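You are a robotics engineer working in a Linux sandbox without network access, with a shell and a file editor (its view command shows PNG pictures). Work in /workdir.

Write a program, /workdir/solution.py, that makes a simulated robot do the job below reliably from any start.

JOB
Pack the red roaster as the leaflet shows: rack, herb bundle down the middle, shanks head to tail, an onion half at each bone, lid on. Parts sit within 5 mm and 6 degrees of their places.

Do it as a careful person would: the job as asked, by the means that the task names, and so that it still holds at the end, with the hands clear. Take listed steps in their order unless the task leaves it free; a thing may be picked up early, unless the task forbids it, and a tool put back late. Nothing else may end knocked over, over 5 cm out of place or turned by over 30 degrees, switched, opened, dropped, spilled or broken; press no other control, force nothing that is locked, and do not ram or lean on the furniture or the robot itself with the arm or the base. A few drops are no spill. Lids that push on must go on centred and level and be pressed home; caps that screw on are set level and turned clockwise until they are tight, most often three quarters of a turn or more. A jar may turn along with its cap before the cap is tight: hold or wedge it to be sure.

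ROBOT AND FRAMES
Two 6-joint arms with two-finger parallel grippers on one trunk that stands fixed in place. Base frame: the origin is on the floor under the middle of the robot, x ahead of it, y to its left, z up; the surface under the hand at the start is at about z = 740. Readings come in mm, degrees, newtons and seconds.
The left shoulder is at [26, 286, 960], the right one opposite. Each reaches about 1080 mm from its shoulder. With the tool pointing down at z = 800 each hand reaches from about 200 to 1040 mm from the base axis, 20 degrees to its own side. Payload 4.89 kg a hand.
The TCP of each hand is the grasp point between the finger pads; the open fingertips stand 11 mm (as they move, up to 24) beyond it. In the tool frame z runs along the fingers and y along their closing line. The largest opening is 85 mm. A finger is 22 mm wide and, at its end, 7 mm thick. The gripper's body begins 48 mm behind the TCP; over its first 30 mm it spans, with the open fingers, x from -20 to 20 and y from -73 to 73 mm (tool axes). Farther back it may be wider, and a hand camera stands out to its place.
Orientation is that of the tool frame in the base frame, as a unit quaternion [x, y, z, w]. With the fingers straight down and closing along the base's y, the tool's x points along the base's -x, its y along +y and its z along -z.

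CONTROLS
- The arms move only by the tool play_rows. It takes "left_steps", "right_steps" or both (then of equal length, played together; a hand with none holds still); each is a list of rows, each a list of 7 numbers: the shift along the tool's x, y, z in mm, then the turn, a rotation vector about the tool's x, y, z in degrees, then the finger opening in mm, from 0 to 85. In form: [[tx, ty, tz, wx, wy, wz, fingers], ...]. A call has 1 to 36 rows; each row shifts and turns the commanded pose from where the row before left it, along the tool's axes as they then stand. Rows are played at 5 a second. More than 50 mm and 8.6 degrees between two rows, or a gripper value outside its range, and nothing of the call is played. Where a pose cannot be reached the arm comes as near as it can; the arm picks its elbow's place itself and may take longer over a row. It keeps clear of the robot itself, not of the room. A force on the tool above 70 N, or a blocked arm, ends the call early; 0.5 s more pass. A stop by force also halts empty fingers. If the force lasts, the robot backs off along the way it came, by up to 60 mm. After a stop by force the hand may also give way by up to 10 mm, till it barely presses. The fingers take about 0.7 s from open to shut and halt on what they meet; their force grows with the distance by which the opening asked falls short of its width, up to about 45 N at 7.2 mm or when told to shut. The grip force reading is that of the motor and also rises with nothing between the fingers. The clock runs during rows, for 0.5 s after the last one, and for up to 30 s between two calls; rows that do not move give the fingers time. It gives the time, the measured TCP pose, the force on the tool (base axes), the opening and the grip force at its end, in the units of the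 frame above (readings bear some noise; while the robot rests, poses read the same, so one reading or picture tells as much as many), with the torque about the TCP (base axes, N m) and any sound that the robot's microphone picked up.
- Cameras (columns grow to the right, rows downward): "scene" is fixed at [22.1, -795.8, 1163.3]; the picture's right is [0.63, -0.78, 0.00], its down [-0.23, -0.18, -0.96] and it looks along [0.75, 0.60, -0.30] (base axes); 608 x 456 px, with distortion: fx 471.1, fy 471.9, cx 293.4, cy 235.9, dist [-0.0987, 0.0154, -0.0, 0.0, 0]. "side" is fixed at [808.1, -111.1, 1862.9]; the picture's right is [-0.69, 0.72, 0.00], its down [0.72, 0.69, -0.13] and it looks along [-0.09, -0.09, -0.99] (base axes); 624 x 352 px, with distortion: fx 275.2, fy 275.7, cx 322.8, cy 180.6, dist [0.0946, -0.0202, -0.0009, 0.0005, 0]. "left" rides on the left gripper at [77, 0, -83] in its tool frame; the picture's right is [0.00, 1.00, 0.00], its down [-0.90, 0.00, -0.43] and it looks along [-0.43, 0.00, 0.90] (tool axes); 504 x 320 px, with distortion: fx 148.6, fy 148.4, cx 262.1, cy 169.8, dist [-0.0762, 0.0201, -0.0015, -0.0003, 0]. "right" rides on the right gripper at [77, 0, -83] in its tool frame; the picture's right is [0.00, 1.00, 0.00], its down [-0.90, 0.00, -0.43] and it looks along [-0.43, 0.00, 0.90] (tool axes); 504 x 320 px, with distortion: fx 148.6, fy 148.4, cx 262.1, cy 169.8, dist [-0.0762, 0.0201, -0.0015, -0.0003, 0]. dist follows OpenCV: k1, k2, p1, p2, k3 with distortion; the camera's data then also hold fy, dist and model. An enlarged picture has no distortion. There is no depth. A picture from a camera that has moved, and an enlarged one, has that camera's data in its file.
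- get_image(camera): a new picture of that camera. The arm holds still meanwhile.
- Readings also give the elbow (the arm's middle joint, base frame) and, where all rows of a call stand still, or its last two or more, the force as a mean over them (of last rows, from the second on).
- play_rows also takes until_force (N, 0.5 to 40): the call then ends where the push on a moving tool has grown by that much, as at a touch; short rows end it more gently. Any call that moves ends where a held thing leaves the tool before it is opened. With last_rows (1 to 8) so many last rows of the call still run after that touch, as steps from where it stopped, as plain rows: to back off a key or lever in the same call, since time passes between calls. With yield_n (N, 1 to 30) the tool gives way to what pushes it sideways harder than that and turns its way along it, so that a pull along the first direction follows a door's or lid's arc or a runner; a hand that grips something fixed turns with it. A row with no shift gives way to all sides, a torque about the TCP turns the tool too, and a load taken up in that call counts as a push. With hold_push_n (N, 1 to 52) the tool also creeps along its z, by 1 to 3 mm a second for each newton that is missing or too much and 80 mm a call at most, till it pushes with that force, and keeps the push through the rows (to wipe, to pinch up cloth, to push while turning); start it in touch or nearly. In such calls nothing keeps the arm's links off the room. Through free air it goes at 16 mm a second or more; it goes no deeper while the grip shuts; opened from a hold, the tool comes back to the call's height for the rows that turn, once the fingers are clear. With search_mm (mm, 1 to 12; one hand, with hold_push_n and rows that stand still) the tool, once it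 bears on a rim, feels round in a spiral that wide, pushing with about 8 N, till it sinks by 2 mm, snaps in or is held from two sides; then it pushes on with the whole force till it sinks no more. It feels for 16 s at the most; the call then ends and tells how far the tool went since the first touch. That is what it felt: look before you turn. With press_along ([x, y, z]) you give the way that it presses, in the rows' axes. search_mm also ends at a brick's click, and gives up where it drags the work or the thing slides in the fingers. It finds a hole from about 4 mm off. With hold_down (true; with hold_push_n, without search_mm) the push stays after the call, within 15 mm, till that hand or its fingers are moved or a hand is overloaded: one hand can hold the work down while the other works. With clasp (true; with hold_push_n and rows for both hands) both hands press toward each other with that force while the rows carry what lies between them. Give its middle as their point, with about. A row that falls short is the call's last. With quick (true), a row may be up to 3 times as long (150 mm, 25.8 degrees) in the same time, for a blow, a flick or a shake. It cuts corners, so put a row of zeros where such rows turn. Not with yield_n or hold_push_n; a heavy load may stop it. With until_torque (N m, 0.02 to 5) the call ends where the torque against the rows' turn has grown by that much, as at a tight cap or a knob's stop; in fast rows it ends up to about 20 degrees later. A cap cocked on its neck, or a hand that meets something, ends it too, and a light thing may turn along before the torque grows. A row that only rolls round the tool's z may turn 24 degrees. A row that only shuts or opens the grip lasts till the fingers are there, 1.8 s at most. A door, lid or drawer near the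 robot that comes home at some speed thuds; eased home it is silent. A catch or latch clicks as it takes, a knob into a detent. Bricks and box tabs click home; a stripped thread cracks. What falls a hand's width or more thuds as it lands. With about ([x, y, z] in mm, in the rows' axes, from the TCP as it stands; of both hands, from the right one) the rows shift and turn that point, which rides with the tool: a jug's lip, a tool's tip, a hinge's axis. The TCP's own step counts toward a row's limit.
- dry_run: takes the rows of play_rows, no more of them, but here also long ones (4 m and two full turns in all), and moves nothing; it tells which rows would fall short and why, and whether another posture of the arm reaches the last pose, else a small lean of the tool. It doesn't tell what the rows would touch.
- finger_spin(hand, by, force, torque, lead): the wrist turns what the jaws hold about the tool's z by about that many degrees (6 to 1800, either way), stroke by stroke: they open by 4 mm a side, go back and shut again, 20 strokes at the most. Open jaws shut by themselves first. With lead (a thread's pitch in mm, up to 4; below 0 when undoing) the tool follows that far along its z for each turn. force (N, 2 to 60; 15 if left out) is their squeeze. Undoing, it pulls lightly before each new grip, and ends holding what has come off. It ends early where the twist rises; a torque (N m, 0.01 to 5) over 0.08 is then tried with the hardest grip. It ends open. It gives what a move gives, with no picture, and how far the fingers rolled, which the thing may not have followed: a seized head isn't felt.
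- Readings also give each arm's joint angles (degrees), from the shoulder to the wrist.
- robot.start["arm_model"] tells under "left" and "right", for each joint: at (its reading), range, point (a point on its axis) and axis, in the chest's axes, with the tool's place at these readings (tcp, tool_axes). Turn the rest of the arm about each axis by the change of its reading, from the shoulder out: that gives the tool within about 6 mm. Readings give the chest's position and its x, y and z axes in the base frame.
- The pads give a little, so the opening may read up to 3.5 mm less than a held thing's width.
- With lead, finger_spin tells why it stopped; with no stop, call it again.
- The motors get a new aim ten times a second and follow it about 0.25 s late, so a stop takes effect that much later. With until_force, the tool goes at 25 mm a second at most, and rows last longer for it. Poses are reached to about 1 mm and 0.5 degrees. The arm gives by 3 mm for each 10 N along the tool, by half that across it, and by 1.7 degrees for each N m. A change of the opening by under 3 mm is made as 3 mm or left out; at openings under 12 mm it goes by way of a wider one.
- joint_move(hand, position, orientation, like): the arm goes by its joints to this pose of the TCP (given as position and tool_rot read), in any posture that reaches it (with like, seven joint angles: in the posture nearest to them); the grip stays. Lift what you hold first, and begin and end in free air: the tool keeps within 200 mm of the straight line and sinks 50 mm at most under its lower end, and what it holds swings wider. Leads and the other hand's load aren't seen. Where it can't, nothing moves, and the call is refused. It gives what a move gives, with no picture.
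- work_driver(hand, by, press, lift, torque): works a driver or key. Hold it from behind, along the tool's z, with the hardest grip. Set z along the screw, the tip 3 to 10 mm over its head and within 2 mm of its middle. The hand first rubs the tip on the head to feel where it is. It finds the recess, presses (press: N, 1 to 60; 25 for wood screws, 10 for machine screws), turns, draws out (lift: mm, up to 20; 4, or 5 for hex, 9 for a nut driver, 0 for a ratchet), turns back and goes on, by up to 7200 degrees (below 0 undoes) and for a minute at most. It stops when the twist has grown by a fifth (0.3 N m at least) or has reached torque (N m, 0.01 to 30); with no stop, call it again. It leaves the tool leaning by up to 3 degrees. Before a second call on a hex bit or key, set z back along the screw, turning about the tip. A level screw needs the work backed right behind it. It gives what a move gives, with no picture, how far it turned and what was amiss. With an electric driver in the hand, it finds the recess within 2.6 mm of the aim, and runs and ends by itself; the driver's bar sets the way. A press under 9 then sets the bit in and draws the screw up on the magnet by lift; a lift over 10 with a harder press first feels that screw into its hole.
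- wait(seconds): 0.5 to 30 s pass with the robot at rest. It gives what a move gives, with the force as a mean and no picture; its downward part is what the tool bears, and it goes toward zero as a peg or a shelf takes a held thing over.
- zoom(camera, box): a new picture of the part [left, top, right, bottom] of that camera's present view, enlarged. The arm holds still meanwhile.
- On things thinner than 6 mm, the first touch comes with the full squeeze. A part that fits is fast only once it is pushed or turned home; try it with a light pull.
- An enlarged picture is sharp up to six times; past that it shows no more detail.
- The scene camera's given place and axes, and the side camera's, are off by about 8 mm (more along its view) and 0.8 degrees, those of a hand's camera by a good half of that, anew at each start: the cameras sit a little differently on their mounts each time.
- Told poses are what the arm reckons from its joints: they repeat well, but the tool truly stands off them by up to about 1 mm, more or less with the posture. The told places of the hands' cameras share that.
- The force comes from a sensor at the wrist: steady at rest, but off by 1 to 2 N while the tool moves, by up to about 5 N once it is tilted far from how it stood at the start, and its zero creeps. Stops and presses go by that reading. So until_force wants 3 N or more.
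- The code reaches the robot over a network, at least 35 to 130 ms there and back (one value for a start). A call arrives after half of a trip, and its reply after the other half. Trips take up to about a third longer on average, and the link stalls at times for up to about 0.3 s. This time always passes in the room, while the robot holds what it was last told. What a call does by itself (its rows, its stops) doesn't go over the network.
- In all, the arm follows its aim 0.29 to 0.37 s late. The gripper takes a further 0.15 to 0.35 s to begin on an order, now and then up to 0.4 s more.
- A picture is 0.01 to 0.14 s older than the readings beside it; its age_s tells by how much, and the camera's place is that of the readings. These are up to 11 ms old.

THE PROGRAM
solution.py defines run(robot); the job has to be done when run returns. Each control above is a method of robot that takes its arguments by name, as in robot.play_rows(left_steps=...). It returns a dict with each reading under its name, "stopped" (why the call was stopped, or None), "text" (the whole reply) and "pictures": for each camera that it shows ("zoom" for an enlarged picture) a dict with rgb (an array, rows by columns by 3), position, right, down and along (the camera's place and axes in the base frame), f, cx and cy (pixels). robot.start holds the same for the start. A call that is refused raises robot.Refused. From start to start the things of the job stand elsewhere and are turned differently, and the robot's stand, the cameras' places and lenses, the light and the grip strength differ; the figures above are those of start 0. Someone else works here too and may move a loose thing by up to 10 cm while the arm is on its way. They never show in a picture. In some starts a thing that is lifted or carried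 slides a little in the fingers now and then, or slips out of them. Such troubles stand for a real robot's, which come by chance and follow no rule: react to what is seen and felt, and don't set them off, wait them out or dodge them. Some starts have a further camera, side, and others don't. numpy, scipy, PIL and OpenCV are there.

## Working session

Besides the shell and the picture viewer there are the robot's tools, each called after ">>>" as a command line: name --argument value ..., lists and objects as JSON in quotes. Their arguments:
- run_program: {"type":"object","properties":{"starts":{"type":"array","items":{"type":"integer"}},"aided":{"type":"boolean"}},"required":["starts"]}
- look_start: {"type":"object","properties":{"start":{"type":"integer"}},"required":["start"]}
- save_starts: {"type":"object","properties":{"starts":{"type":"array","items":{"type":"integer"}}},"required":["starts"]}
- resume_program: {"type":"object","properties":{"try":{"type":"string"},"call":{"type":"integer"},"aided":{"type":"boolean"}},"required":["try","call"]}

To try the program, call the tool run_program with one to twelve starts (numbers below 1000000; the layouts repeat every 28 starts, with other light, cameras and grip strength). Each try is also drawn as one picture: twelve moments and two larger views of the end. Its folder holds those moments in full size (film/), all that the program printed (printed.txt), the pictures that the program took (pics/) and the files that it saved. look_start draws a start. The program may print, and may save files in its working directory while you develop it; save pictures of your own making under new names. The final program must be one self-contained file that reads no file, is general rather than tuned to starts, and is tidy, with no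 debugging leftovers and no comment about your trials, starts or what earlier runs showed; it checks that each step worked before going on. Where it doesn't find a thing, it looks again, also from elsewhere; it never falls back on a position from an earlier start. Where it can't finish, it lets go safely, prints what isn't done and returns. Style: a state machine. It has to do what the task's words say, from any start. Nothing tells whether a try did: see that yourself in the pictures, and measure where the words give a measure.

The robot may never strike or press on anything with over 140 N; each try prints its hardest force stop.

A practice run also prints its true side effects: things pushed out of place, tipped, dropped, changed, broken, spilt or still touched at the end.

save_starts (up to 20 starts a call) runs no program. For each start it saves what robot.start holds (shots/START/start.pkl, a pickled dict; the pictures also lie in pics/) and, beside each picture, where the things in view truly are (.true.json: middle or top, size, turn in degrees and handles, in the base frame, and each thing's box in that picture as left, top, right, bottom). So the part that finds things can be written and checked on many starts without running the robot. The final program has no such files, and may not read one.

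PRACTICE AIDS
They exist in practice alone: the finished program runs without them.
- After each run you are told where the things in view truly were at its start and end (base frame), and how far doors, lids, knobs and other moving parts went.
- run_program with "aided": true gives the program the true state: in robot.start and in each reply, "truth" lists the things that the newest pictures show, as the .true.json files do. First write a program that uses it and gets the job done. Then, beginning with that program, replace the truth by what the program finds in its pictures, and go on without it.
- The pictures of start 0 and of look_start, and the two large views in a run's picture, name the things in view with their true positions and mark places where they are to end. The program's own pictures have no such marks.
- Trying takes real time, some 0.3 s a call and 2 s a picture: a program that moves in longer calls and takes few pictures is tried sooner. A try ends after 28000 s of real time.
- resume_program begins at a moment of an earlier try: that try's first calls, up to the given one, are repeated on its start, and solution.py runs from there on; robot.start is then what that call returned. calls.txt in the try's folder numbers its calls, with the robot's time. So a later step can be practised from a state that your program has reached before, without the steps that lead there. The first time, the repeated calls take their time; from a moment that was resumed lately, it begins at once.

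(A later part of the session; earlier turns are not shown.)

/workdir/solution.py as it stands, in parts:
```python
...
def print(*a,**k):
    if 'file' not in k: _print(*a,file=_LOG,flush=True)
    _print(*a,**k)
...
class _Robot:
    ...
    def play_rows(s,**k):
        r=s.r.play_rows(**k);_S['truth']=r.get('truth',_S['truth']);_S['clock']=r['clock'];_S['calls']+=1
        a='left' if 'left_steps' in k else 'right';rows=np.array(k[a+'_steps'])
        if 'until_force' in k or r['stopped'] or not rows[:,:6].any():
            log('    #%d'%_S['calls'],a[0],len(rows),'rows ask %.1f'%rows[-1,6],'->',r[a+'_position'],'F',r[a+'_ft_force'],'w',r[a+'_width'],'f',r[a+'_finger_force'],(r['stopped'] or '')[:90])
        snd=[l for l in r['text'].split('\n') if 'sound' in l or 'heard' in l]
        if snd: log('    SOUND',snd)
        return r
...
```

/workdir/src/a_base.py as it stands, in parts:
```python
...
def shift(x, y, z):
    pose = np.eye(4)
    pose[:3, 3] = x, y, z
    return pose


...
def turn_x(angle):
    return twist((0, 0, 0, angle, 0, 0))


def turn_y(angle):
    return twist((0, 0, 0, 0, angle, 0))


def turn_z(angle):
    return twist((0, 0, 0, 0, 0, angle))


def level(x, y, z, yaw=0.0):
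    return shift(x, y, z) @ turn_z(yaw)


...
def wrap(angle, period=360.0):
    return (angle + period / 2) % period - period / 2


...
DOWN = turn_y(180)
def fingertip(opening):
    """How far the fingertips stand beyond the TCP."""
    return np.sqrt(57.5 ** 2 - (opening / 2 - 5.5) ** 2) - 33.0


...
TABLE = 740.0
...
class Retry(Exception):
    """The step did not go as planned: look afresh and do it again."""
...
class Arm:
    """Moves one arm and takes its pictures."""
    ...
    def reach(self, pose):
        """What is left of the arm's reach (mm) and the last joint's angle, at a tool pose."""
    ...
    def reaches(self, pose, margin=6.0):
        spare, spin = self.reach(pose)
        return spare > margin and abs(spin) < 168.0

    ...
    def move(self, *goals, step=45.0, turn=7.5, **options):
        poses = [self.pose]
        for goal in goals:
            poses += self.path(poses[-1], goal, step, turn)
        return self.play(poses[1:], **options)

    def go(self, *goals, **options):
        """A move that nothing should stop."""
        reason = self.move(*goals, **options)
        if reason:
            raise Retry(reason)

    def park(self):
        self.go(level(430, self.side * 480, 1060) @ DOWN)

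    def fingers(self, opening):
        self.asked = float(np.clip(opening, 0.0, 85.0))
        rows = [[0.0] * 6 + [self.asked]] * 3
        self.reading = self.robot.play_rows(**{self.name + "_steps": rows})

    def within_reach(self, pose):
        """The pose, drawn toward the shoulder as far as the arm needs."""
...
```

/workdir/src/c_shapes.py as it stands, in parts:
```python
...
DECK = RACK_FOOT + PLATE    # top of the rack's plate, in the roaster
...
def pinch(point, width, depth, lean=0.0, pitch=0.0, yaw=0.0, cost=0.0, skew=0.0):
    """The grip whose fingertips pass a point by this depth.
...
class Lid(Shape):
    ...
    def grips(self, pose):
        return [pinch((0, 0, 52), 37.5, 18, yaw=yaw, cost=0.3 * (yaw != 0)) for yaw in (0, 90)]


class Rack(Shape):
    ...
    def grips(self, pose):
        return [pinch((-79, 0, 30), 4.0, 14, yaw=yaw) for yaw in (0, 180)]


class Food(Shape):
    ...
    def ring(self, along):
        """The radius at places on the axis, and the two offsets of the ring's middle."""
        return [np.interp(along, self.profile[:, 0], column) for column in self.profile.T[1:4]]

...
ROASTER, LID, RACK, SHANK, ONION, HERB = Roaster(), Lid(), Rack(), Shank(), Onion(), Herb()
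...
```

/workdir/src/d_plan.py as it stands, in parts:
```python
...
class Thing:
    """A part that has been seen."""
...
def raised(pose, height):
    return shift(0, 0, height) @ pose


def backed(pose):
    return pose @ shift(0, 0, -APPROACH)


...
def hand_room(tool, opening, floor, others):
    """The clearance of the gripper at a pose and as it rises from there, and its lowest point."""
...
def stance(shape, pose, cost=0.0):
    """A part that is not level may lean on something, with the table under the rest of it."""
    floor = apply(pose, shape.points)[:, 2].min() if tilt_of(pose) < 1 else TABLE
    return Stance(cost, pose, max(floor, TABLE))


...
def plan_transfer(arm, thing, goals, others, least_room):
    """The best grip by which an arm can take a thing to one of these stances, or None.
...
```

```bash
cd /workdir; cp solution.py dev/solution_016.py; cat > dev/x10.py <<'E'

import json
def run(robot):
    out=open('grip.txt','w')
    T=robot.start['truth']
    L,R=Arm(robot,'left'),Arm(robot,'right')
    def find(n): return [t for t in T if t['name']==n]
    def rd(a,r): return (round(r['clock'],2),r[a.name+'_width'],r[a.name+'_finger_force'])
    def cmd(a,ask,tag,short=False):
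        a.asked=float(ask);t0=rd(a,a.reading);seq=[]
        if short:
            a.reading=robot.play_rows(**{a.name+'_steps':[[0.3*(1 if cmd.k%2 else -1),0,0,0,0,0,a.asked]]});cmd.k+=1;seq.append(rd(a,a.reading))
            for _ in range(2):
                a.reading=robot.wait(seconds=0.5);seq.append(rd(a,a.reading))
        else:
            a.fingers(ask);seq.append(rd(a,a.reading))
        print(json.dumps([tag,round(ask,2),t0,seq,a.reading['stopped'] or '']),file=out,flush=True)
    cmd.k=0
    rng=np.random.default_rng(int(abs(T[0]['centre'][0])*10))
    # thresholds
    for name,w,depth,dx in (('herb bundle',21,4,0),('seared lamb shank',54,8,-22),('red onion half',46,3,0)):
        c=[t for t in find(name) if t['tilt']<3 or name[0]=='h']
        if not c: continue
        t=min(c,key=lambda t:t['centre'][0])
        p=level(*t['centre'],t['yaw']+(0 if 'shank' in name else 90))@shift(dx,0,-5 if 'onion' in name else 0)
        tools=[p@turn_z(y)@DOWN@shift(0,0,depth-fingertip(w)) for y in(0,180)]
        tool=min(tools,key=lambda q:abs(L.reach(q)[1]))
        if not L.reaches(raised(tool,70)): continue
        L.asked=w+8
        try:
            L.go(L.within_reach(raised(tool,150)),raised(tool,60))
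            if L.move(tool,step=4,until_force=6): raise Retry('met')
            cmd(L,w,name)
            w0=None
            while L.squeeze<2 and L.asked>12: cmd(L,L.asked-3,name)
            w0=L.opening
            for k in range(22):
                cmd(L,L.asked-(0.5 if k>1 else 0.3),name+' step')
                if L.opening<w0-4.5: break
            cmd(L,w+8,name)
        except Retry as e: print(e)
        L.move(L.within_reach(raised(L.pose,150)))
    L.park()
    t=find('red roaster lid')[0]
    p=level(*t['centre'][:2],t['foot_top_z'][0],wrap(t['yaw']+90,180))
    tool=p@LID.grips(p)[0].hold.tool
    R.asked=55;R.go(raised(tool,100),tool)
    cmd(R,0,'shut');cmd(R,45,'open');cmd(R,37,'touch');W=R.opening+R.squeeze/13
    print('W',W)
    for k in range(110):
        mode='ABCD'[k%4];short=rng.random()<0.6
        if mode=='A': cmd(R,W+5,'o');cmd(R,W+0.6,'o');cmd(R,W-2.4,'A',short)
        if mode=='B': cmd(R,W+4,'o');cmd(R,W-1.0,'B',short)
        if mode=='C': cmd(R,R.asked-3,'C',short)
        if mode=='D': cmd(R,W+8,'o');cmd(R,W-3.5,'D',short)
    cmd(R,55,'open');R.go(raised(tool,100))
E
cat src/a_base.py src/b_vision.py src/c_shapes.py src/d_plan.py dev/x10.py > solution.py; python3 -m py_compile solution.py
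```

```text
(no output)
```

>>> run_program --starts '[1,3,7,9,10,11]' --aided true

```text
start 1: the program ran to its end; ended at 577 s after 414 calls; force stops 0; side effects: none; picture: runs/017_start1/film.png
truly, at the start (base frame, mm): red roaster middle [720.0, -330.0, 784.0], turned -94.0 degrees; roasting rack middle [751.0, -132.0, 771.0], turned -92.0 degrees; seared lamb shank middle [614.0, 116.0, 778.0], turned -180.0 degrees; red onion half middle [773.0, 90.0, 766.0], turned -87.0 degrees; seared lamb shank middle [625.0, 26.0, 778.0], turned 175.0 degrees; red onion half middle [750.0, 18.0, 766.0], turned -170.0 degrees; herb bundle middle [894.0, 18.0, 761.0], turned -41.0 degrees; red roaster lid middle [735.0, -537.0, 770.0], turned -90.0 degrees; white prep board middle [745.0, 49.0, 746.0], turned -87.0 degrees
truly, at the end (base frame, mm): red roaster middle [720.0, -330.0, 784.0], turned -94.0 degrees; roasting rack middle [751.0, -132.0, 771.0], turned -92.0 degrees; seared lamb shank middle [614.0, 116.0, 778.0], turned 180.0 degrees; red onion half middle [773.0, 90.0, 766.0], turned -87.0 degrees; seared lamb shank middle [625.0, 26.0, 778.0], turned 175.0 degrees; red onion half middle [750.0, 18.0, 766.0], turned -170.0 degrees; herb bundle middle [894.0, 18.0, 761.0], turned -41.0 degrees; red roaster lid middle [674.0, -521.0, 770.0], turned -90.0 degrees; leaflet middle [1026.0, -352.0, 873.0], turned -99.0 degrees
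W 37.20769230769231

start 3: the program ran to its end; ended at 579 s after 415 calls; force stops 0; side effects: none; picture: runs/017_start3/film.png
truly, at the start (base frame, mm): red roaster middle [841.0, -236.0, 784.0], turned -88.0 degrees; roasting rack middle [855.0, -44.0, 771.0], turned -90.0 degrees; seared lamb shank middle [752.0, 197.0, 778.0], turned 165.0 degrees; red onion half middle [865.0, 192.0, 766.0], turned -90.0 degrees; seared lamb shank middle [743.0, 114.0, 778.0], turned 0.0 degrees; red onion half middle [859.0, 97.0, 766.0], turned 151.0 degrees; herb bundle middle [971.0, 204.0, 761.0], turned -59.0 degrees; red roaster lid middle [802.0, -441.0, 770.0], turned -89.0 degrees
truly, at the end (base frame, mm): red roaster middle [841.0, -236.0, 784.0], turned -88.0 degrees; roasting rack middle [855.0, -44.0, 771.0], turned -90.0 degrees; seared lamb shank middle [752.0, 197.0, 778.0], turned 165.0 degrees; red onion half middle [865.0, 192.0, 766.0], turned -90.0 degrees; seared lamb shank middle [744.0, 114.0, 778.0], turned -1.0 degrees; red onion half middle [859.0, 97.0, 766.0], turned 151.0 degrees; herb bundle middle [971.0, 204.0, 761.0], turned -59.0 degrees; red roaster lid middle [802.0, -441.0, 770.0], turned -89.0 degrees; leaflet middle [1165.0, -197.0, 873.0], turned -96.0 degrees
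W 37.861538461538466

start 7: the program ran to its end; ended at 550 s after 406 calls; force stops 0; side effects: none; picture: runs/017_start7/film.png
truly, at the start (base frame, mm): red roaster middle [857.0, -174.0, 784.0], turned -84.0 degrees; roasting rack middle [885.0, 25.0, 771.0], turned -90.0 degrees; seared lamb shank middle [813.0, 244.0, 778.0], turned -2.0 degrees; red onion half middle [925.0, 252.0, 766.0], turned 101.0 degrees; seared lamb shank middle [811.0, 166.0, 778.0], turned -2.0 degrees; red onion half middle [913.0, 154.0, 766.0], turned -15.0 degrees; herb bundle middle [1010.0, 241.0, 761.0], turned 153.0 degrees; red roaster lid middle [885.0, -387.0, 770.0], turned -90.0 degrees; white prep board middle [904.0, 202.0, 746.0], turned -92.0 degrees
truly, at the end (base frame, mm): red roaster middle [857.0, -174.0, 784.0], turned -84.0 degrees; roasting rack middle [885.0, 25.0, 771.0], turned -90.0 degrees; seared lamb shank middle [813.0, 244.0, 778.0], turned -2.0 degrees; red onion half middle [925.0, 252.0, 766.0], turned 101.0 degrees; seared lamb shank middle [810.0, 166.0, 778.0], turned -2.0 degrees; red onion half middle [913.0, 154.0, 766.0], turned -15.0 degrees; herb bundle middle [1010.0, 241.0, 761.0], turned 153.0 degrees; red roaster lid middle [885.0, -387.0, 770.0], turned -90.0 degrees; leaflet middle [1137.0, -230.0, 873.0], turned -91.0 degrees
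W 37.676923076923075

start 9: the program ran to its end; ended at 580 s after 414 calls; force stops 0; side effects: none; picture: runs/017_start9/film.png
truly, at the start (base frame, mm): red roaster middle [754.0, -318.0, 784.0], turned -90.0 degrees; roasting rack middle [783.0, -128.0, 771.0], turned -91.0 degrees; seared lamb shank middle [696.0, 95.0, 778.0], turned 0.0 degrees; red onion half middle [800.0, 92.0, 766.0], turned 2.0 degrees; seared lamb shank middle [696.0, 17.0, 778.0], turned 0.0 degrees; red onion half middle [818.0, 17.0, 766.0], turned -90.0 degrees; herb bundle middle [942.0, 58.0, 761.0], turned -55.0 degrees; red roaster lid middle [824.0, -527.0, 770.0], turned -87.0 degrees; white prep board middle [788.0, 56.0, 746.0], turned -90.0 degrees
truly, at the end (base frame, mm): red roaster middle [754.0, -318.0, 784.0], turned -90.0 degrees; roasting rack middle [783.0, -128.0, 771.0], turned -91.0 degrees; seared lamb shank middle [696.0, 94.0, 778.0], turned 0.0 degrees; red onion half middle [800.0, 92.0, 766.0], turned 2.0 degrees; seared lamb shank middle [696.0, 17.0, 778.0], turned 0.0 degrees; red onion half middle [818.0, 17.0, 766.0], turned -90.0 degrees; herb bundle middle [942.0, 58.0, 761.0], turned -55.0 degrees; red roaster lid middle [825.0, -528.0, 770.0], turned -87.0 degrees; leaflet middle [1109.0, -285.0, 873.0], turned -87.0 degrees
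W 37.98461538461539

start 10: the program ran to its end; ended at 641 s after 433 calls; force stops 0; side effects: braise herbs broken; picture: runs/017_start10/film.png
truly, at the start (base frame, mm): red roaster middle [779.0, -176.0, 784.0], turned -90.0 degrees; roasting rack middle [805.0, 15.0, 771.0], turned -93.0 degrees; seared lamb shank middle [717.0, 237.0, 778.0], turned 166.0 degrees; red onion half middle [845.0, 254.0, 766.0], turned -70.0 degrees; seared lamb shank middle [762.0, 152.0, 778.0], turned -1.0 degrees; red onion half middle [908.0, 157.0, 766.0], turned 146.0 degrees; herb bundle middle [924.0, 267.0, 761.0], turned 38.0 degrees; red roaster lid middle [800.0, -388.0, 770.0], turned -85.0 degrees
truly, at the end (base frame, mm): red roaster middle [779.0, -176.0, 784.0], turned -90.0 degrees; roasting rack middle [805.0, 15.0, 771.0], turned -93.0 degrees; seared lamb shank middle [717.0, 238.0, 778.0], turned 166.0 degrees; red onion half middle [845.0, 254.0, 766.0], turned -70.0 degrees; seared lamb shank middle [762.0, 152.0, 778.0], turned -1.0 degrees; red onion half middle [909.0, 157.0, 766.0], turned 146.0 degrees; herb bundle middle [924.0, 267.0, 761.0], turned 38.0 degrees; red roaster lid middle [801.0, -388.0, 770.0], turned -86.0 degrees; leaflet middle [1109.0, -181.0, 873.0], turned -86.0 degrees
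W 37.646153846153844

start 11: the program ran to its end; ended at 580 s after 410 calls; force stops 0; side effects: none; picture: runs/017_start11/film.png
truly, at the start (base frame, mm): red roaster middle [838.0, -180.0, 784.0], turned -91.0 degrees; roasting rack middle [816.0, 18.0, 771.0], turned -87.0 degrees; seared lamb shank middle [691.0, 276.0, 778.0], turned 122.0 degrees; red onion half middle [901.0, 242.0, 766.0], turned 102.0 degrees; seared lamb shank middle [729.0, 155.0, 778.0], turned 1.0 degrees; red onion half middle [851.0, 158.0, 766.0], turned -89.0 degrees; herb bundle middle [982.0, 132.0, 761.0], turned 96.0 degrees; red roaster lid middle [824.0, -392.0, 770.0], turned -89.0 degrees; white prep board middle [820.0, 197.0, 746.0], turned -89.0 degrees
truly, at the end (base frame, mm): red roaster middle [838.0, -180.0, 784.0], turned -91.0 degrees; roasting rack middle [816.0, 18.0, 771.0], turned -87.0 degrees; seared lamb shank middle [691.0, 276.0, 778.0], turned 122.0 degrees; red onion half middle [901.0, 242.0, 766.0], turned 102.0 degrees; seared lamb shank middle [729.0, 155.0, 778.0], turned 1.0 degrees; red onion half middle [851.0, 159.0, 766.0], turned -89.0 degrees; herb bundle middle [982.0, 132.0, 761.0], turned 96.0 degrees; red roaster lid middle [824.0, -391.0, 770.0], turned -89.0 degrees; leaflet middle [1121.0, -132.0, 873.0], turned -94.0 degrees
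W 37.73846153846154
```

```bash
cd /workdir; cat > dev/g2.py <<'E'
import json,glob,numpy as np
for d in sorted(glob.glob('runs/017_*')):
    R=[json.loads(l) for l in open(d+'/grip.txt')]
    print('==',d)
    for n in('herb bundle','seared lamb shank','red onion half'):
        print(' ',n,' '.join('%.1f:%.1f/%.0f%s'%(r[1],r[3][-1][1],r[3][-1][2],'!' if r[4] else '') for r in R if r[0].startswith(n)))
E
python3 dev/g2.py
```

```text
== runs/017_start1
  herb bundle 
  seared lamb shank 54.0:54.3/0 51.0:52.8/5 50.7:52.8/5 50.4:51.9/9 49.9:51.9/10 49.4:51.7/12 48.9:51.7/11 48.4:51.3/15 47.9:51.3/16 47.4:50.8/19 46.9:50.8/20 46.4:50.8/24 45.9:50.8/25 45.4:50.8/24 44.9:50.8/24 44.4:49.9/25 43.9:49.9/25 43.4:49.5/33 42.9:49.5/33 42.4:48.0/25 62.0:62.0/0
  red onion half 46.0:46.0/0 43.0:45.5/7 42.7:45.5/7 42.4:45.5/12 41.9:45.5/17 41.4:45.5/16 40.9:45.5/21 40.4:45.5/26 39.9:45.5/26 39.4:45.5/26 38.9:45.5/26 38.4:45.5/35 37.9:45.5/43 37.4:45.5/43 36.9:45.5/43 36.4:45.5/43 35.9:45.5/43 35.4:45.5/43 34.9:45.5/43 34.4:45.5/43 33.9:45.5/43 33.4:45.5/43 32.9:45.5/42 32.4:45.5/43 54.0:53.9/0
== runs/017_start10
  herb bundle 21.0:21.6/0 18.0:19.5/6 17.7:19.5/6 17.4:19.5/6 16.9:19.5/8 16.4:19.5/8 15.9:19.2/10 15.4:18.9/12 14.9:18.9/12 14.4:18.3/13 13.9:18.0/14 13.4:17.7/15 12.9:17.7/15 12.4:17.7/15 11.9:17.7/15 11.4:15.3/12 10.9:15.3/14 10.4:15.3/17 9.9:15.3/16 9.4:15.3/18 8.9:13.2/13 29.0:28.8/0
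  seared lamb shank 54.0:54.0/0 51.0:52.5/6 50.7:52.5/6 50.4:52.5/6 49.9:52.5/8 49.4:51.9/10 48.9:51.9/10 48.4:51.6/13 47.9:51.6/13 47.4:51.6/16 46.9:51.6/16 46.4:51.3/17 45.9:51.3/17 45.4:50.7/22 44.9:50.7/22 44.4:50.7/28 43.9:50.7/27 43.4:50.4/28 42.9:50.4/28 42.4:50.4/28 41.9:50.4/27 41.4:50.4/28 40.9:50.4/27 40.4:50.4/28 62.0:61.5/0
  red onion half 46.0:45.6/0 43.0:45.6/9 42.7:45.6/9 42.4:45.6/9 41.9:45.6/14 41.4:45.6/14 40.9:45.6/17 40.4:45.6/17 39.9:45.6/16 39.4:45.6/16 38.9:45.6/28 38.4:45.6/28 37.9:45.6/28 37.4:45.6/28 36.9:45.6/28 36.4:45.6/28 35.9:45.6/28 35.4:45.6/28 34.9:45.6/28 34.4:45.6/28 33.9:45.6/28 33.4:45.6/28 32.9:45.6/28 32.4:45.6/28 54.0:54.3/0
== runs/017_start11
  herb bundle 
  seared lamb shank 54.0:54.4/0 51.0:52.7/4 50.7:52.7/3 50.4:52.5/6 49.9:52.5/6 49.4:52.5/6 48.9:52.5/7 48.4:52.1/9 47.9:52.1/9 47.4:51.7/11 46.9:51.7/11 46.4:51.7/12 45.9:51.7/14 45.4:51.2/14 44.9:51.2/15 44.4:51.7/15 43.9:51.2/19 43.4:51.2/19 42.9:51.2/19 42.4:50.8/24 41.9:50.8/23 41.4:50.8/24 40.9:50.8/23 40.4:50.8/23 62.0:61.9/0
  red onion half 46.0:46.0/0 43.0:45.6/5 42.7:45.6/5 42.4:45.6/5 41.9:45.6/7 41.4:45.6/9 40.9:45.6/9 40.4:45.6/12 39.9:45.6/12 39.4:45.6/12 38.9:45.6/15 38.4:45.6/15 37.9:45.6/14 37.4:45.6/19 36.9:45.6/19 36.4:45.6/24 35.9:45.6/25 35.4:45.6/24 34.9:45.6/24 34.4:45.6/25 33.9:45.6/24 33.4:45.6/25 32.9:45.6/24 32.4:45.6/24 54.0:54.4/0
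== runs/017_start3
  herb bundle 
  seared lamb shank 54.0:54.5/0 51.0:52.8/5 50.7:52.8/5 50.4:52.1/9 49.9:52.1/9 49.4:52.1/9 48.9:51.5/11 48.4:51.5/12 47.9:51.2/14 47.4:51.2/15 46.9:50.8/20 46.4:50.8/19 45.9:50.8/24 45.4:50.8/24 44.9:50.8/24 44.4:50.5/24 43.9:50.5/24 43.4:50.2/26 42.9:49.5/31 42.4:49.2/31 41.9:47.9/24 62.0:62.0/0
  red onion half 46.0:45.9/0 43.0:45.5/8 42.7:45.5/7 42.4:45.5/10 41.9:45.5/16 41.4:45.5/16 40.9:45.5/20 40.4:45.5/20 39.9:45.5/25 39.4:45.5/24 38.9:45.5/24 38.4:45.5/33 37.9:45.5/33 37.4:45.5/41 36.9:45.5/41 36.4:45.5/41 35.9:45.5/41 35.4:45.5/42 34.9:45.5/42 34.4:45.5/41 33.9:45.5/41 33.4:45.5/41 32.9:45.5/41 32.4:45.5/41 54.0:54.1/0
== runs/017_start7
  herb bundle 
  seared lamb shank 54.0:54.5/0 51.0:52.9/4 50.7:52.9/3 50.4:52.4/5 49.9:52.4/6 49.4:52.4/7 48.9:52.4/7 48.4:52.0/8 47.9:52.0/9 47.4:51.5/12 46.9:51.5/12 46.4:51.5/12 45.9:51.5/15 45.4:51.5/14 44.9:51.5/14 44.4:51.5/14 43.9:51.3/18 43.4:51.3/19 42.9:51.3/19 42.4:50.8/24 41.9:50.8/23 41.4:50.8/24 40.9:50.8/24 40.4:50.8/24 62.0:62.1/0
  red onion half 46.0:46.0/0 43.0:45.5/5 42.7:45.5/5 42.4:45.5/5 41.9:45.5/7 41.4:45.5/10 40.9:45.5/9 40.4:45.5/12 39.9:45.5/12 39.4:45.5/13 38.9:45.5/14 38.4:45.5/15 37.9:45.5/14 37.4:45.5/19 36.9:45.5/19 36.4:45.5/25 35.9:45.5/25 35.4:45.5/24 34.9:45.5/25 34.4:45.5/25 33.9:45.5/25 33.4:45.5/25 32.9:45.5/24 32.4:45.5/25 54.0:54.5/0
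== runs/017_start9
  herb bundle 
  seared lamb shank 54.0:54.3/0 51.0:52.5/6 50.7:52.5/6 50.4:52.5/6 49.9:52.0/10 49.4:52.0/10 48.9:51.5/10 48.4:51.5/14 47.9:51.2/14 47.4:51.2/15 46.9:51.2/19 46.4:51.2/18 45.9:50.7/22 45.4:50.7/22 44.9:50.7/22 44.4:50.7/22 43.9:50.4/30 43.4:50.4/30 42.9:50.4/30 42.4:49.1/36 41.9:49.1/35 41.4:49.1/35 40.9:49.1/35 40.4:49.1/34 62.0:62.4/0
  red onion half 46.0:46.3/0 43.0:45.5/6 42.7:45.5/6 42.4:45.5/11 41.9:45.5/12 41.4:45.5/16 40.9:45.5/15 40.4:45.5/20 39.9:45.5/24 39.4:45.5/24 38.9:45.5/24 38.4:45.5/23 37.9:45.5/30 37.4:45.5/32 36.9:45.5/40 36.4:45.5/40 35.9:45.5/40 35.4:45.5/39 34.9:45.5/39 34.4:45.5/40 33.9:45.5/39 33.4:45.5/40 32.9:45.5/39 32.4:45.5/39 54.0:54.1/0
```

```bash
cd /workdir; cat > dev/g3.py <<'E'
import json,glob,numpy as np
for m in 'ABCD':
  print('MODE',m)
  for d in sorted(glob.glob('runs/017_*')):
    R=[json.loads(l) for l in open(d+'/grip.txt')]
    R=[r for r in R if r[0]==m]
    S=np.array([[x[2] for x in r[3]]+[x[1] for x in r[3]] for r in R if len(r[3])==3]);Lg=np.array([r[3][0][1:] for r in R if len(r[3])==1])
    print(' ',d[-2:],'ask %.1f'%R[0][1],'short f: t0 %.0f-%.0f t1 %.0f-%.0f t2 %.0f-%.0f w %.1f-%.1f'%(S[:,0].min(),S[:,0].max(),S[:,1].min(),S[:,1].max(),S[:,2].min(),S[:,2].max(),S[:,3:].min(),S[:,5].max()),'| long f %.0f-%.0f w %.1f-%.1f'%(Lg[:,1].min(),Lg[:,1].max(),Lg[:,0].min(),Lg[:,0].max()))
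E
python3 dev/g3.py
```

```text
MODE A
  t1 ask 34.8 short f: t0 0-0 t1 0-0 t2 0-0 w 34.3-34.8 | long f 0-0 w 34.3-34.8
  10 ask 35.2 short f: t0 8-9 t1 7-9 t2 8-9 w 37.5-37.5 | long f 8-9 w 37.5-37.5
  11 ask 35.3 short f: t0 5-6 t1 5-6 t2 5-6 w 37.6-37.6 | long f 5-6 w 37.6-37.6
  t3 ask 35.5 short f: t0 8-10 t1 8-10 t2 8-10 w 37.6-37.6 | long f 9-10 w 37.6-37.6
  t7 ask 35.3 short f: t0 5-6 t1 4-6 t2 4-6 w 37.5-37.5 | long f 5-6 w 37.5-37.5
  t9 ask 35.6 short f: t0 7-12 t1 7-11 t2 8-11 w 37.7-37.7 | long f 8-11 w 37.7-37.7
MODE B
  t1 ask 36.2 short f: t0 0-0 t1 0-0 t2 0-0 w 35.6-36.7 | long f 0-0 w 36.1-36.7
  10 ask 36.6 short f: t0 3-4 t1 3-4 t2 3-4 w 37.5-37.5 | long f 3-4 w 37.5-37.5
  11 ask 36.7 short f: t0 2-3 t1 2-3 t2 2-3 w 37.6-37.6 | long f 2-3 w 37.6-37.6
  t3 ask 36.9 short f: t0 1-2 t1 1-2 t2 1-2 w 37.6-37.6 | long f 1-2 w 37.6-37.6
  t7 ask 36.7 short f: t0 2-3 t1 2-3 t2 2-3 w 37.5-37.5 | long f 2-3 w 37.5-37.5
  t9 ask 37.0 short f: t0 1-2 t1 1-2 t2 1-2 w 37.7-37.7 | long f 1-2 w 37.7-37.7
MODE C
  t1 ask 33.2 short f: t0 0-0 t1 0-0 t2 0-0 w 32.8-33.7 | long f 0-0 w 32.8-33.7
  10 ask 33.6 short f: t0 16-17 t1 16-16 t2 15-16 w 37.5-37.5 | long f 16-16 w 37.5-37.5
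  11 ask 33.7 short f: t0 9-10 t1 9-10 t2 8-10 w 37.6-37.6 | long f 9-10 w 37.6-37.6
  t3 ask 33.9 short f: t0 18-19 t1 18-19 t2 18-19 w 37.6-37.6 | long f 18-18 w 37.6-37.6
  t7 ask 33.7 short f: t0 8-10 t1 8-10 t2 9-10 w 37.5-37.5 | long f 9-10 w 37.5-37.5
  t9 ask 34.0 short f: t0 13-18 t1 13-18 t2 14-17 w 37.7-37.7 | long f 14-14 w 37.7-37.7
MODE D
  t1 ask 33.7 short f: t0 0-0 t1 0-0 t2 0-0 w 33.7-34.1 | long f 0-0 w 33.7-34.1
  10 ask 34.1 short f: t0 13-14 t1 13-14 t2 13-14 w 37.5-37.5 | long f 13-14 w 37.5-37.5
  11 ask 34.2 short f: t0 6-8 t1 7-8 t2 7-8 w 37.6-37.6 | long f 7-8 w 37.6-37.6
  t3 ask 34.4 short f: t0 15-17 t1 16-17 t2 16-16 w 37.6-37.6 | long f 15-17 w 37.6-37.6
  t7 ask 34.2 short f: t0 7-8 t1 7-8 t2 7-8 w 37.5-37.5 | long f 7-8 w 37.5-37.5
  t9 ask 34.5 short f: t0 11-12 t1 11-12 t2 11-12 w 37.7-37.7 | long f 11-13 w 37.7-37.7
```

```bash
cd /workdir; cat > dev/x11.py <<'E'

def run(robot):
    def show(tag,r): print(tag,'%.2f'%r['clock'],r['left_width'],r['left_finger_force'],r['left_position'],r['left_ft_force'],(r['stopped'] or '')[:60])
    show('start',dict(robot.start,stopped=''))
    show('close',robot.play_rows(left_steps=[[0.0]*6+[17.5]]*3))
    for _ in range(3): show('wait',robot.wait(seconds=0.5))
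E
cp dev/x11.py solution.py
```

```text
(no output)
```

>>> resume_program --try "016_start64" --call 97 --aided true

```text
start 64: the program ran to its end; ended at 204 s after 4 calls; force stops 0; side effects: braise herbs is still touched; picture: runs/018_start64/film.png
truly, at the start (base frame, mm): red roaster middle [753.0, -274.0, 784.0], turned -92.0 degrees; roasting rack middle [805.0, -65.0, 771.0], turned -92.0 degrees; seared lamb shank middle [653.0, 221.0, 762.0], turned -7.0 degrees; red onion half middle [802.0, 170.0, 766.0], turned -165.0 degrees; seared lamb shank middle [693.0, 64.0, 778.0], turned 0.0 degrees; red onion half middle [815.0, 64.0, 766.0], turned -90.0 degrees; herb bundle middle [941.0, 150.0, 761.0], turned -135.0 degrees; red roaster lid middle [761.0, -482.0, 770.0], turned -90.0 degrees; white prep board middle [785.0, 103.0, 746.0], turned -90.0 degrees
truly, at the end (base frame, mm): red roaster middle [753.0, -274.0, 784.0], turned -92.0 degrees; roasting rack middle [753.0, -275.0, 775.0], turned -92.0 degrees; seared lamb shank middle [653.0, 221.0, 762.0], turned -7.0 degrees; red onion half middle [802.0, 170.0, 766.0], turned -165.0 degrees; seared lamb shank middle [693.0, 64.0, 778.0], turned 0.0 degrees; red onion half middle [815.0, 64.0, 766.0], turned -90.0 degrees; herb bundle middle [937.0, 146.0, 761.0], turned -135.0 degrees; red roaster lid middle [761.0, -482.0, 770.0], turned -90.0 degrees; white prep board middle [785.0, 103.0, 746.0], turned -90.0 degrees; leaflet middle [1095.0, -180.0, 873.0], turned -87.0 degrees
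start 199.00 20.8 0.1 [927.9, 154.3, 778.7] [0.1, 0.4, 0.5] 
close 200.40 19.2 8.9 [927.9, 154.3, 778.7] [0.4, 0.3, 0.3] 
wait 201.50 19.2 8.6 [927.9, 154.3, 778.7] [0.2, 0.3, 0.7] 
wait 202.60 19.2 8.7 [927.9, 154.3, 778.7] [0.3, 0.1, 0.8] 
wait 203.80 19.2 9.0 [927.9, 154.3, 778.7] [0.2, 0.4, 0.6]
```

```bash
cd /workdir; cat > dev/t18.py <<'E'
exec(open('/workdir/dev/off.py').read())
R=level(0,0,TABLE)
others=[Thing(ROASTER,R),Thing(RACK,R@shift(0,0,DECK)),Thing(HERB,R@shift(0,0,DECK+9)),Thing(SHANK,R@level(28,-41,DECK+26,180))]
P=R@level(-28,41,DECK+26,0)
S=SHANK
def grip(along,lean,pitch,depth):
    middle=np.r_[along,S.ring(along)[1:]];axes=turn_x(lean)@turn_y(pitch)
    local=(S.points-middle)@axes[:3,:3];m=(np.abs(local[:,0])<11)&(local[:,2]>-depth);across=local[m,1]
    middle+=axes[:3,1]*(across.max()+across.min())/2
    c=[S.points[m][f(across)] for f in(np.argmax,np.argmin)]
    return pinch(middle,np.ptp(across)+1.5,depth,lean,pitch,0).hold,c
w=S.profile[:,1]**2*np.gradient(S.profile[:,0]);print('com',(w*S.profile[:,0]).sum()/w.sum())
for along in range(-38,18,3):
  for depth in(4,8):
    res=[]
    for lean in np.arange(0,46,2.5):
      for pitch in range(-30,31,6):
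        j,c=grip(along,lean,pitch,depth)
        r=[hand_room(P@j.tool,j.width+4,TABLE+DECK,[o])[0] for o in others]
        res.append((min(r),lean,pitch,np.round(r,1).tolist(),np.round(c[0],0).tolist(),np.round(c[1],0).tolist()))
    res.sort(key=lambda r:-r[0]);print(along,depth,'%.1f'%res[0][0],res[0][1:],flush=True)
E
nohup python3 dev/t18.py > dev/t18.out 2>&1 &
cat > dev/x12.py <<'E'

import json
def run(robot):
    out=open('grip.txt','w')
    T=robot.start['truth']
    L=Arm(robot,'left')
    t=[t for t in T if t['name']=='herb bundle'][0]
    rng=np.random.default_rng(int(abs(T[0]['centre'][0])*10))
    def cmd(ask,tag,n=0):
        L.asked=float(ask);t0=L.reading['clock'];w0=L.opening
        if n: L.reading=robot.play_rows(left_steps=[[0.1*(-1)**(k+cmd.k),0,0,0,0,0,L.asked] for k in range(n)]);cmd.k+=n
        else: L.fingers(ask)
        print(json.dumps([tag,n,round(ask,2),w0,L.opening,L.squeeze,round(L.reading['clock']-t0,2),(L.reading['stopped'] or '')[:60]]),file=out,flush=True)
    cmd.k=0
    p=level(*t['centre'],t['yaw']+90)
    th=Thing(HERB,p)
    plan=plan_transfer(L,th,[stance(HERB,p)],[],0)
    tool=plan.start@plan.grip.entry.tool
    L.asked=34
    L.go(L.within_reach(raised(tool,120)),backed(tool))
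    if L.move(tool,step=4,until_force=6): return print('met')
    def find_w():
        a=21.5
        while a>12:
            cmd(a+4.5,'o');cmd(a,'f')
            if L.squeeze>1.5 and L.opening>a+0.4: return L.opening+0.2
            a-=1.0
    W=find_w()
    while W and L.reading['clock']<800:
        mode='123'[rng.integers(3)];n=int(rng.integers(0,6))
        if mode=='1': cmd(W+4,'o');cmd(W+0.7,'o');ask=W-2.3
        if mode=='2': cmd(W+2.9,'o');ask=W-0.8
        if mode=='3': cmd(W+16,'o');ask=W-1.0
        cmd(ask,'S'+mode,n)
        if n: cmd(ask,'again',1)
        if L.squeeze<1 or L.opening<W-1.6: W=find_w()
        elif L.squeeze<5: W=L.opening+0.2
    cmd(34,'o');L.go(backed(tool))
E
cat src/a_base.py src/b_vision.py src/c_shapes.py src/d_plan.py dev/x12.py > solution.py; python3 -m py_compile solution.py
```

```text
(no output)
```

>>> run_program --starts '[1,3,7,9,10,64,30,11]' --aided true

```text
start 1: the program ran to its end; ended at 198 s after 132 calls; force stops 0; side effects: braise herbs broken; picture: runs/019_start1/film.png
truly, at the start (base frame, mm): red roaster middle [720.0, -330.0, 784.0], turned -94.0 degrees; roasting rack middle [751.0, -132.0, 771.0], turned -92.0 degrees; seared lamb shank middle [614.0, 116.0, 778.0], turned -180.0 degrees; red onion half middle [773.0, 90.0, 766.0], turned -87.0 degrees; seared lamb shank middle [625.0, 26.0, 778.0], turned 175.0 degrees; red onion half middle [750.0, 18.0, 766.0], turned -170.0 degrees; herb bundle middle [894.0, 18.0, 761.0], turned -41.0 degrees; red roaster lid middle [735.0, -537.0, 770.0], turned -90.0 degrees; white prep board middle [745.0, 49.0, 746.0], turned -87.0 degrees
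truly, at the end (base frame, mm): red roaster middle [720.0, -330.0, 784.0], turned -94.0 degrees; roasting rack middle [751.0, -132.0, 771.0], turned -92.0 degrees; seared lamb shank middle [614.0, 116.0, 778.0], turned -180.0 degrees; red onion half middle [773.0, 90.0, 766.0], turned -87.0 degrees; seared lamb shank middle [625.0, 26.0, 778.0], turned 175.0 degrees; red onion half middle [750.0, 18.0, 766.0], turned -170.0 degrees; herb bundle middle [894.0, 17.0, 761.0], turned -41.0 degrees; red roaster lid middle [735.0, -537.0, 770.0], turned -90.0 degrees; white prep board middle [745.0, 49.0, 746.0], turned -87.0 degrees; leaflet middle [1026.0, -352.0, 873.0], turned -99.0 degrees

start 3: the program ran to its end; ended at 435 s after 297 calls; force stops 0; side effects: braise herbs broken; picture: runs/019_start3/film.png
truly, at the start (base frame, mm): red roaster middle [841.0, -236.0, 784.0], turned -88.0 degrees; roasting rack middle [855.0, -44.0, 771.0], turned -90.0 degrees; seared lamb shank middle [752.0, 197.0, 778.0], turned 165.0 degrees; red onion half middle [865.0, 192.0, 766.0], turned -90.0 degrees; seared lamb shank middle [743.0, 114.0, 778.0], turned 0.0 degrees; red onion half middle [859.0, 97.0, 766.0], turned 151.0 degrees; herb bundle middle [971.0, 204.0, 761.0], turned -59.0 degrees; red roaster lid middle [802.0, -441.0, 770.0], turned -89.0 degrees
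truly, at the end (base frame, mm): red roaster middle [841.0, -236.0, 784.0], turned -88.0 degrees; roasting rack middle [855.0, -44.0, 771.0], turned -90.0 degrees; seared lamb shank middle [752.0, 197.0, 778.0], turned 165.0 degrees; red onion half middle [865.0, 192.0, 766.0], turned -90.0 degrees; seared lamb shank middle [743.0, 114.0, 778.0], turned 0.0 degrees; red onion half middle [859.0, 97.0, 766.0], turned 151.0 degrees; herb bundle middle [971.0, 204.0, 761.0], turned -59.0 degrees; red roaster lid middle [802.0, -441.0, 770.0], turned -89.0 degrees; white prep board middle [835.0, 153.0, 746.0], turned -90.0 degrees; leaflet middle [1165.0, -197.0, 873.0], turned -96.0 degrees

start 7: the program ran to its end; ended at 807 s after 561 calls; force stops 0; side effects: none; picture: runs/019_start7/film.png
truly, at the start (base frame, mm): red roaster middle [857.0, -174.0, 784.0], turned -84.0 degrees; roasting rack middle [885.0, 25.0, 771.0], turned -90.0 degrees; seared lamb shank middle [813.0, 244.0, 778.0], turned -2.0 degrees; red onion half middle [925.0, 252.0, 766.0], turned 101.0 degrees; seared lamb shank middle [811.0, 166.0, 778.0], turned -2.0 degrees; red onion half middle [913.0, 154.0, 766.0], turned -15.0 degrees; herb bundle middle [1010.0, 241.0, 761.0], turned 153.0 degrees; red roaster lid middle [885.0, -387.0, 770.0], turned -90.0 degrees; white prep board middle [904.0, 202.0, 746.0], turned -92.0 degrees
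truly, at the end (base frame, mm): red roaster middle [857.0, -174.0, 784.0], turned -84.0 degrees; roasting rack middle [885.0, 25.0, 771.0], turned -90.0 degrees; seared lamb shank middle [813.0, 244.0, 778.0], turned -2.0 degrees; red onion half middle [925.0, 252.0, 766.0], turned 101.0 degrees; seared lamb shank middle [811.0, 166.0, 778.0], turned -2.0 degrees; red onion half middle [913.0, 154.0, 766.0], turned -15.0 degrees; herb bundle middle [1010.0, 240.0, 761.0], turned 153.0 degrees; red roaster lid middle [885.0, -387.0, 770.0], turned -90.0 degrees; white prep board middle [904.0, 202.0, 746.0], turned -92.0 degrees

start 9: the program ran to its end; ended at 805 s after 566 calls; force stops 0; side effects: braise herbs broken; picture: runs/019_start9/film.png
truly, at the start (base frame, mm): red roaster middle [754.0, -318.0, 784.0], turned -90.0 degrees; roasting rack middle [783.0, -128.0, 771.0], turned -91.0 degrees; seared lamb shank middle [696.0, 95.0, 778.0], turned 0.0 degrees; red onion half middle [800.0, 92.0, 766.0], turned 2.0 degrees; seared lamb shank middle [696.0, 17.0, 778.0], turned 0.0 degrees; red onion half middle [818.0, 17.0, 766.0], turned -90.0 degrees; herb bundle middle [942.0, 58.0, 761.0], turned -55.0 degrees; red roaster lid middle [824.0, -527.0, 770.0], turned -87.0 degrees; white prep board middle [788.0, 56.0, 746.0], turned -90.0 degrees
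truly, at the end (base frame, mm): red roaster middle [754.0, -318.0, 784.0], turned -90.0 degrees; roasting rack middle [783.0, -128.0, 771.0], turned -91.0 degrees; seared lamb shank middle [696.0, 95.0, 778.0], turned 0.0 degrees; red onion half middle [800.0, 92.0, 766.0], turned 2.0 degrees; seared lamb shank middle [696.0, 17.0, 778.0], turned 0.0 degrees; red onion half middle [818.0, 17.0, 766.0], turned -90.0 degrees; herb bundle middle [945.0, 57.0, 758.0], turned -54.0 degrees; red roaster lid middle [824.0, -527.0, 770.0], turned -87.0 degrees; white prep board middle [788.0, 56.0, 746.0], turned -90.0 degrees; leaflet middle [1109.0, -285.0, 873.0], turned -87.0 degrees

start 10: the program ran to its end; ended at 803 s after 527 calls; force stops 0; side effects: braise herbs broken; picture: runs/019_start10/film.png
truly, at the start (base frame, mm): red roaster middle [779.0, -176.0, 784.0], turned -90.0 degrees; roasting rack middle [805.0, 15.0, 771.0], turned -93.0 degrees; seared lamb shank middle [717.0, 237.0, 778.0], turned 166.0 degrees; red onion half middle [845.0, 254.0, 766.0], turned -70.0 degrees; seared lamb shank middle [762.0, 152.0, 778.0], turned -1.0 degrees; red onion half middle [908.0, 157.0, 766.0], turned 146.0 degrees; herb bundle middle [924.0, 267.0, 761.0], turned 38.0 degrees; red roaster lid middle [800.0, -388.0, 770.0], turned -85.0 degrees
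truly, at the end (base frame, mm): red roaster middle [779.0, -176.0, 784.0], turned -90.0 degrees; roasting rack middle [805.0, 15.0, 771.0], turned -93.0 degrees; seared lamb shank middle [717.0, 237.0, 778.0], turned 166.0 degrees; red onion half middle [845.0, 254.0, 766.0], turned -70.0 degrees; seared lamb shank middle [762.0, 152.0, 778.0], turned -1.0 degrees; red onion half middle [908.0, 157.0, 766.0], turned 146.0 degrees; herb bundle middle [925.0, 267.0, 761.0], turned 38.0 degrees; red roaster lid middle [800.0, -388.0, 770.0], turned -85.0 degrees; white prep board middle [840.0, 196.0, 746.0], turned -89.0 degrees

start 64: the program ran to its end; ended at 105 s after 64 calls; force stops 0; side effects: braise herbs broken; picture: runs/019_start64/film.png
truly, at the start (base frame, mm): red roaster middle [753.0, -274.0, 784.0], turned -92.0 degrees; roasting rack middle [805.0, -65.0, 771.0], turned -92.0 degrees; seared lamb shank middle [653.0, 221.0, 762.0], turned -7.0 degrees; red onion half middle [802.0, 170.0, 766.0], turned -165.0 degrees; seared lamb shank middle [693.0, 64.0, 778.0], turned 0.0 degrees; red onion half middle [815.0, 64.0, 766.0], turned -90.0 degrees; herb bundle middle [941.0, 150.0, 761.0], turned -135.0 degrees; red roaster lid middle [761.0, -482.0, 770.0], turned -90.0 degrees; white prep board middle [785.0, 103.0, 746.0], turned -90.0 degrees
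truly, at the end (base frame, mm): red roaster middle [753.0, -274.0, 784.0], turned -92.0 degrees; roasting rack middle [805.0, -65.0, 771.0], turned -92.0 degrees; seared lamb shank middle [653.0, 221.0, 762.0], turned -7.0 degrees; red onion half middle [802.0, 170.0, 766.0], turned -165.0 degrees; seared lamb shank middle [693.0, 64.0, 778.0], turned 0.0 degrees; red onion half middle [815.0, 64.0, 766.0], turned -90.0 degrees; herb bundle middle [940.0, 150.0, 761.0], turned -135.0 degrees; red roaster lid middle [761.0, -482.0, 770.0], turned -90.0 degrees; white prep board middle [785.0, 103.0, 746.0], turned -90.0 degrees; leaflet middle [1095.0, -180.0, 873.0], turned -87.0 degrees

start 30: the program ran to its end; ended at 817 s after 526 calls; force stops 0; side effects: braise herbs broken; picture: runs/019_start30/film.png
truly, at the start (base frame, mm): red roaster middle [718.0, -278.0, 784.0], turned -90.0 degrees; roasting rack middle [669.0, -90.0, 771.0], turned -89.0 degrees; seared lamb shank middle [685.0, 231.0, 762.0], turned 155.0 degrees; red onion half middle [775.0, 140.0, 766.0], turned -88.0 degrees; seared lamb shank middle [656.0, 57.0, 778.0], turned 2.0 degrees; red onion half middle [759.0, 44.0, 766.0], turned -91.0 degrees; herb bundle middle [914.0, 136.0, 761.0], turned -112.0 degrees; red roaster lid middle [754.0, -501.0, 770.0], turned -91.0 degrees; white prep board middle [746.0, 100.0, 746.0], turned -88.0 degrees
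truly, at the end (base frame, mm): red roaster middle [718.0, -278.0, 784.0], turned -90.0 degrees; roasting rack middle [669.0, -90.0, 771.0], turned -89.0 degrees; seared lamb shank middle [685.0, 231.0, 762.0], turned 155.0 degrees; red onion half middle [775.0, 140.0, 766.0], turned -88.0 degrees; seared lamb shank middle [656.0, 57.0, 778.0], turned 2.0 degrees; red onion half middle [759.0, 44.0, 766.0], turned -91.0 degrees; herb bundle middle [913.0, 135.0, 761.0], turned -112.0 degrees; red roaster lid middle [754.0, -501.0, 770.0], turned -91.0 degrees; white prep board middle [746.0, 100.0, 746.0], turned -88.0 degrees

start 11: the program ran to its end; ended at 807 s after 547 calls; force stops 0; side effects: none; picture: runs/019_start11/film.png
truly, at the start (base frame, mm): red roaster middle [838.0, -180.0, 784.0], turned -91.0 degrees; roasting rack middle [816.0, 18.0, 771.0], turned -87.0 degrees; seared lamb shank middle [691.0, 276.0, 778.0], turned 122.0 degrees; red onion half middle [901.0, 242.0, 766.0], turned 102.0 degrees; seared lamb shank middle [729.0, 155.0, 778.0], turned 1.0 degrees; red onion half middle [851.0, 158.0, 766.0], turned -89.0 degrees; herb bundle middle [982.0, 132.0, 761.0], turned 96.0 degrees; red roaster lid middle [824.0, -392.0, 770.0], turned -89.0 degrees; white prep board middle [820.0, 197.0, 746.0], turned -89.0 degrees
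truly, at the end (base frame, mm): red roaster middle [838.0, -180.0, 784.0], turned -91.0 degrees; roasting rack middle [914.0, 29.0, 771.0], turned -88.0 degrees; seared lamb shank middle [691.0, 276.0, 778.0], turned 122.0 degrees; red onion half middle [901.0, 242.0, 766.0], turned 102.0 degrees; seared lamb shank middle [729.0, 155.0, 778.0], turned 1.0 degrees; red onion half middle [851.0, 158.0, 766.0], turned -89.0 degrees; herb bundle middle [984.0, 136.0, 761.0], turned 95.0 degrees; red roaster lid middle [824.0, -392.0, 770.0], turned -89.0 degrees; white prep board middle [820.0, 197.0, 746.0], turned -89.0 degrees; leaflet middle [1121.0, -132.0, 873.0], turned -94.0 degrees
```

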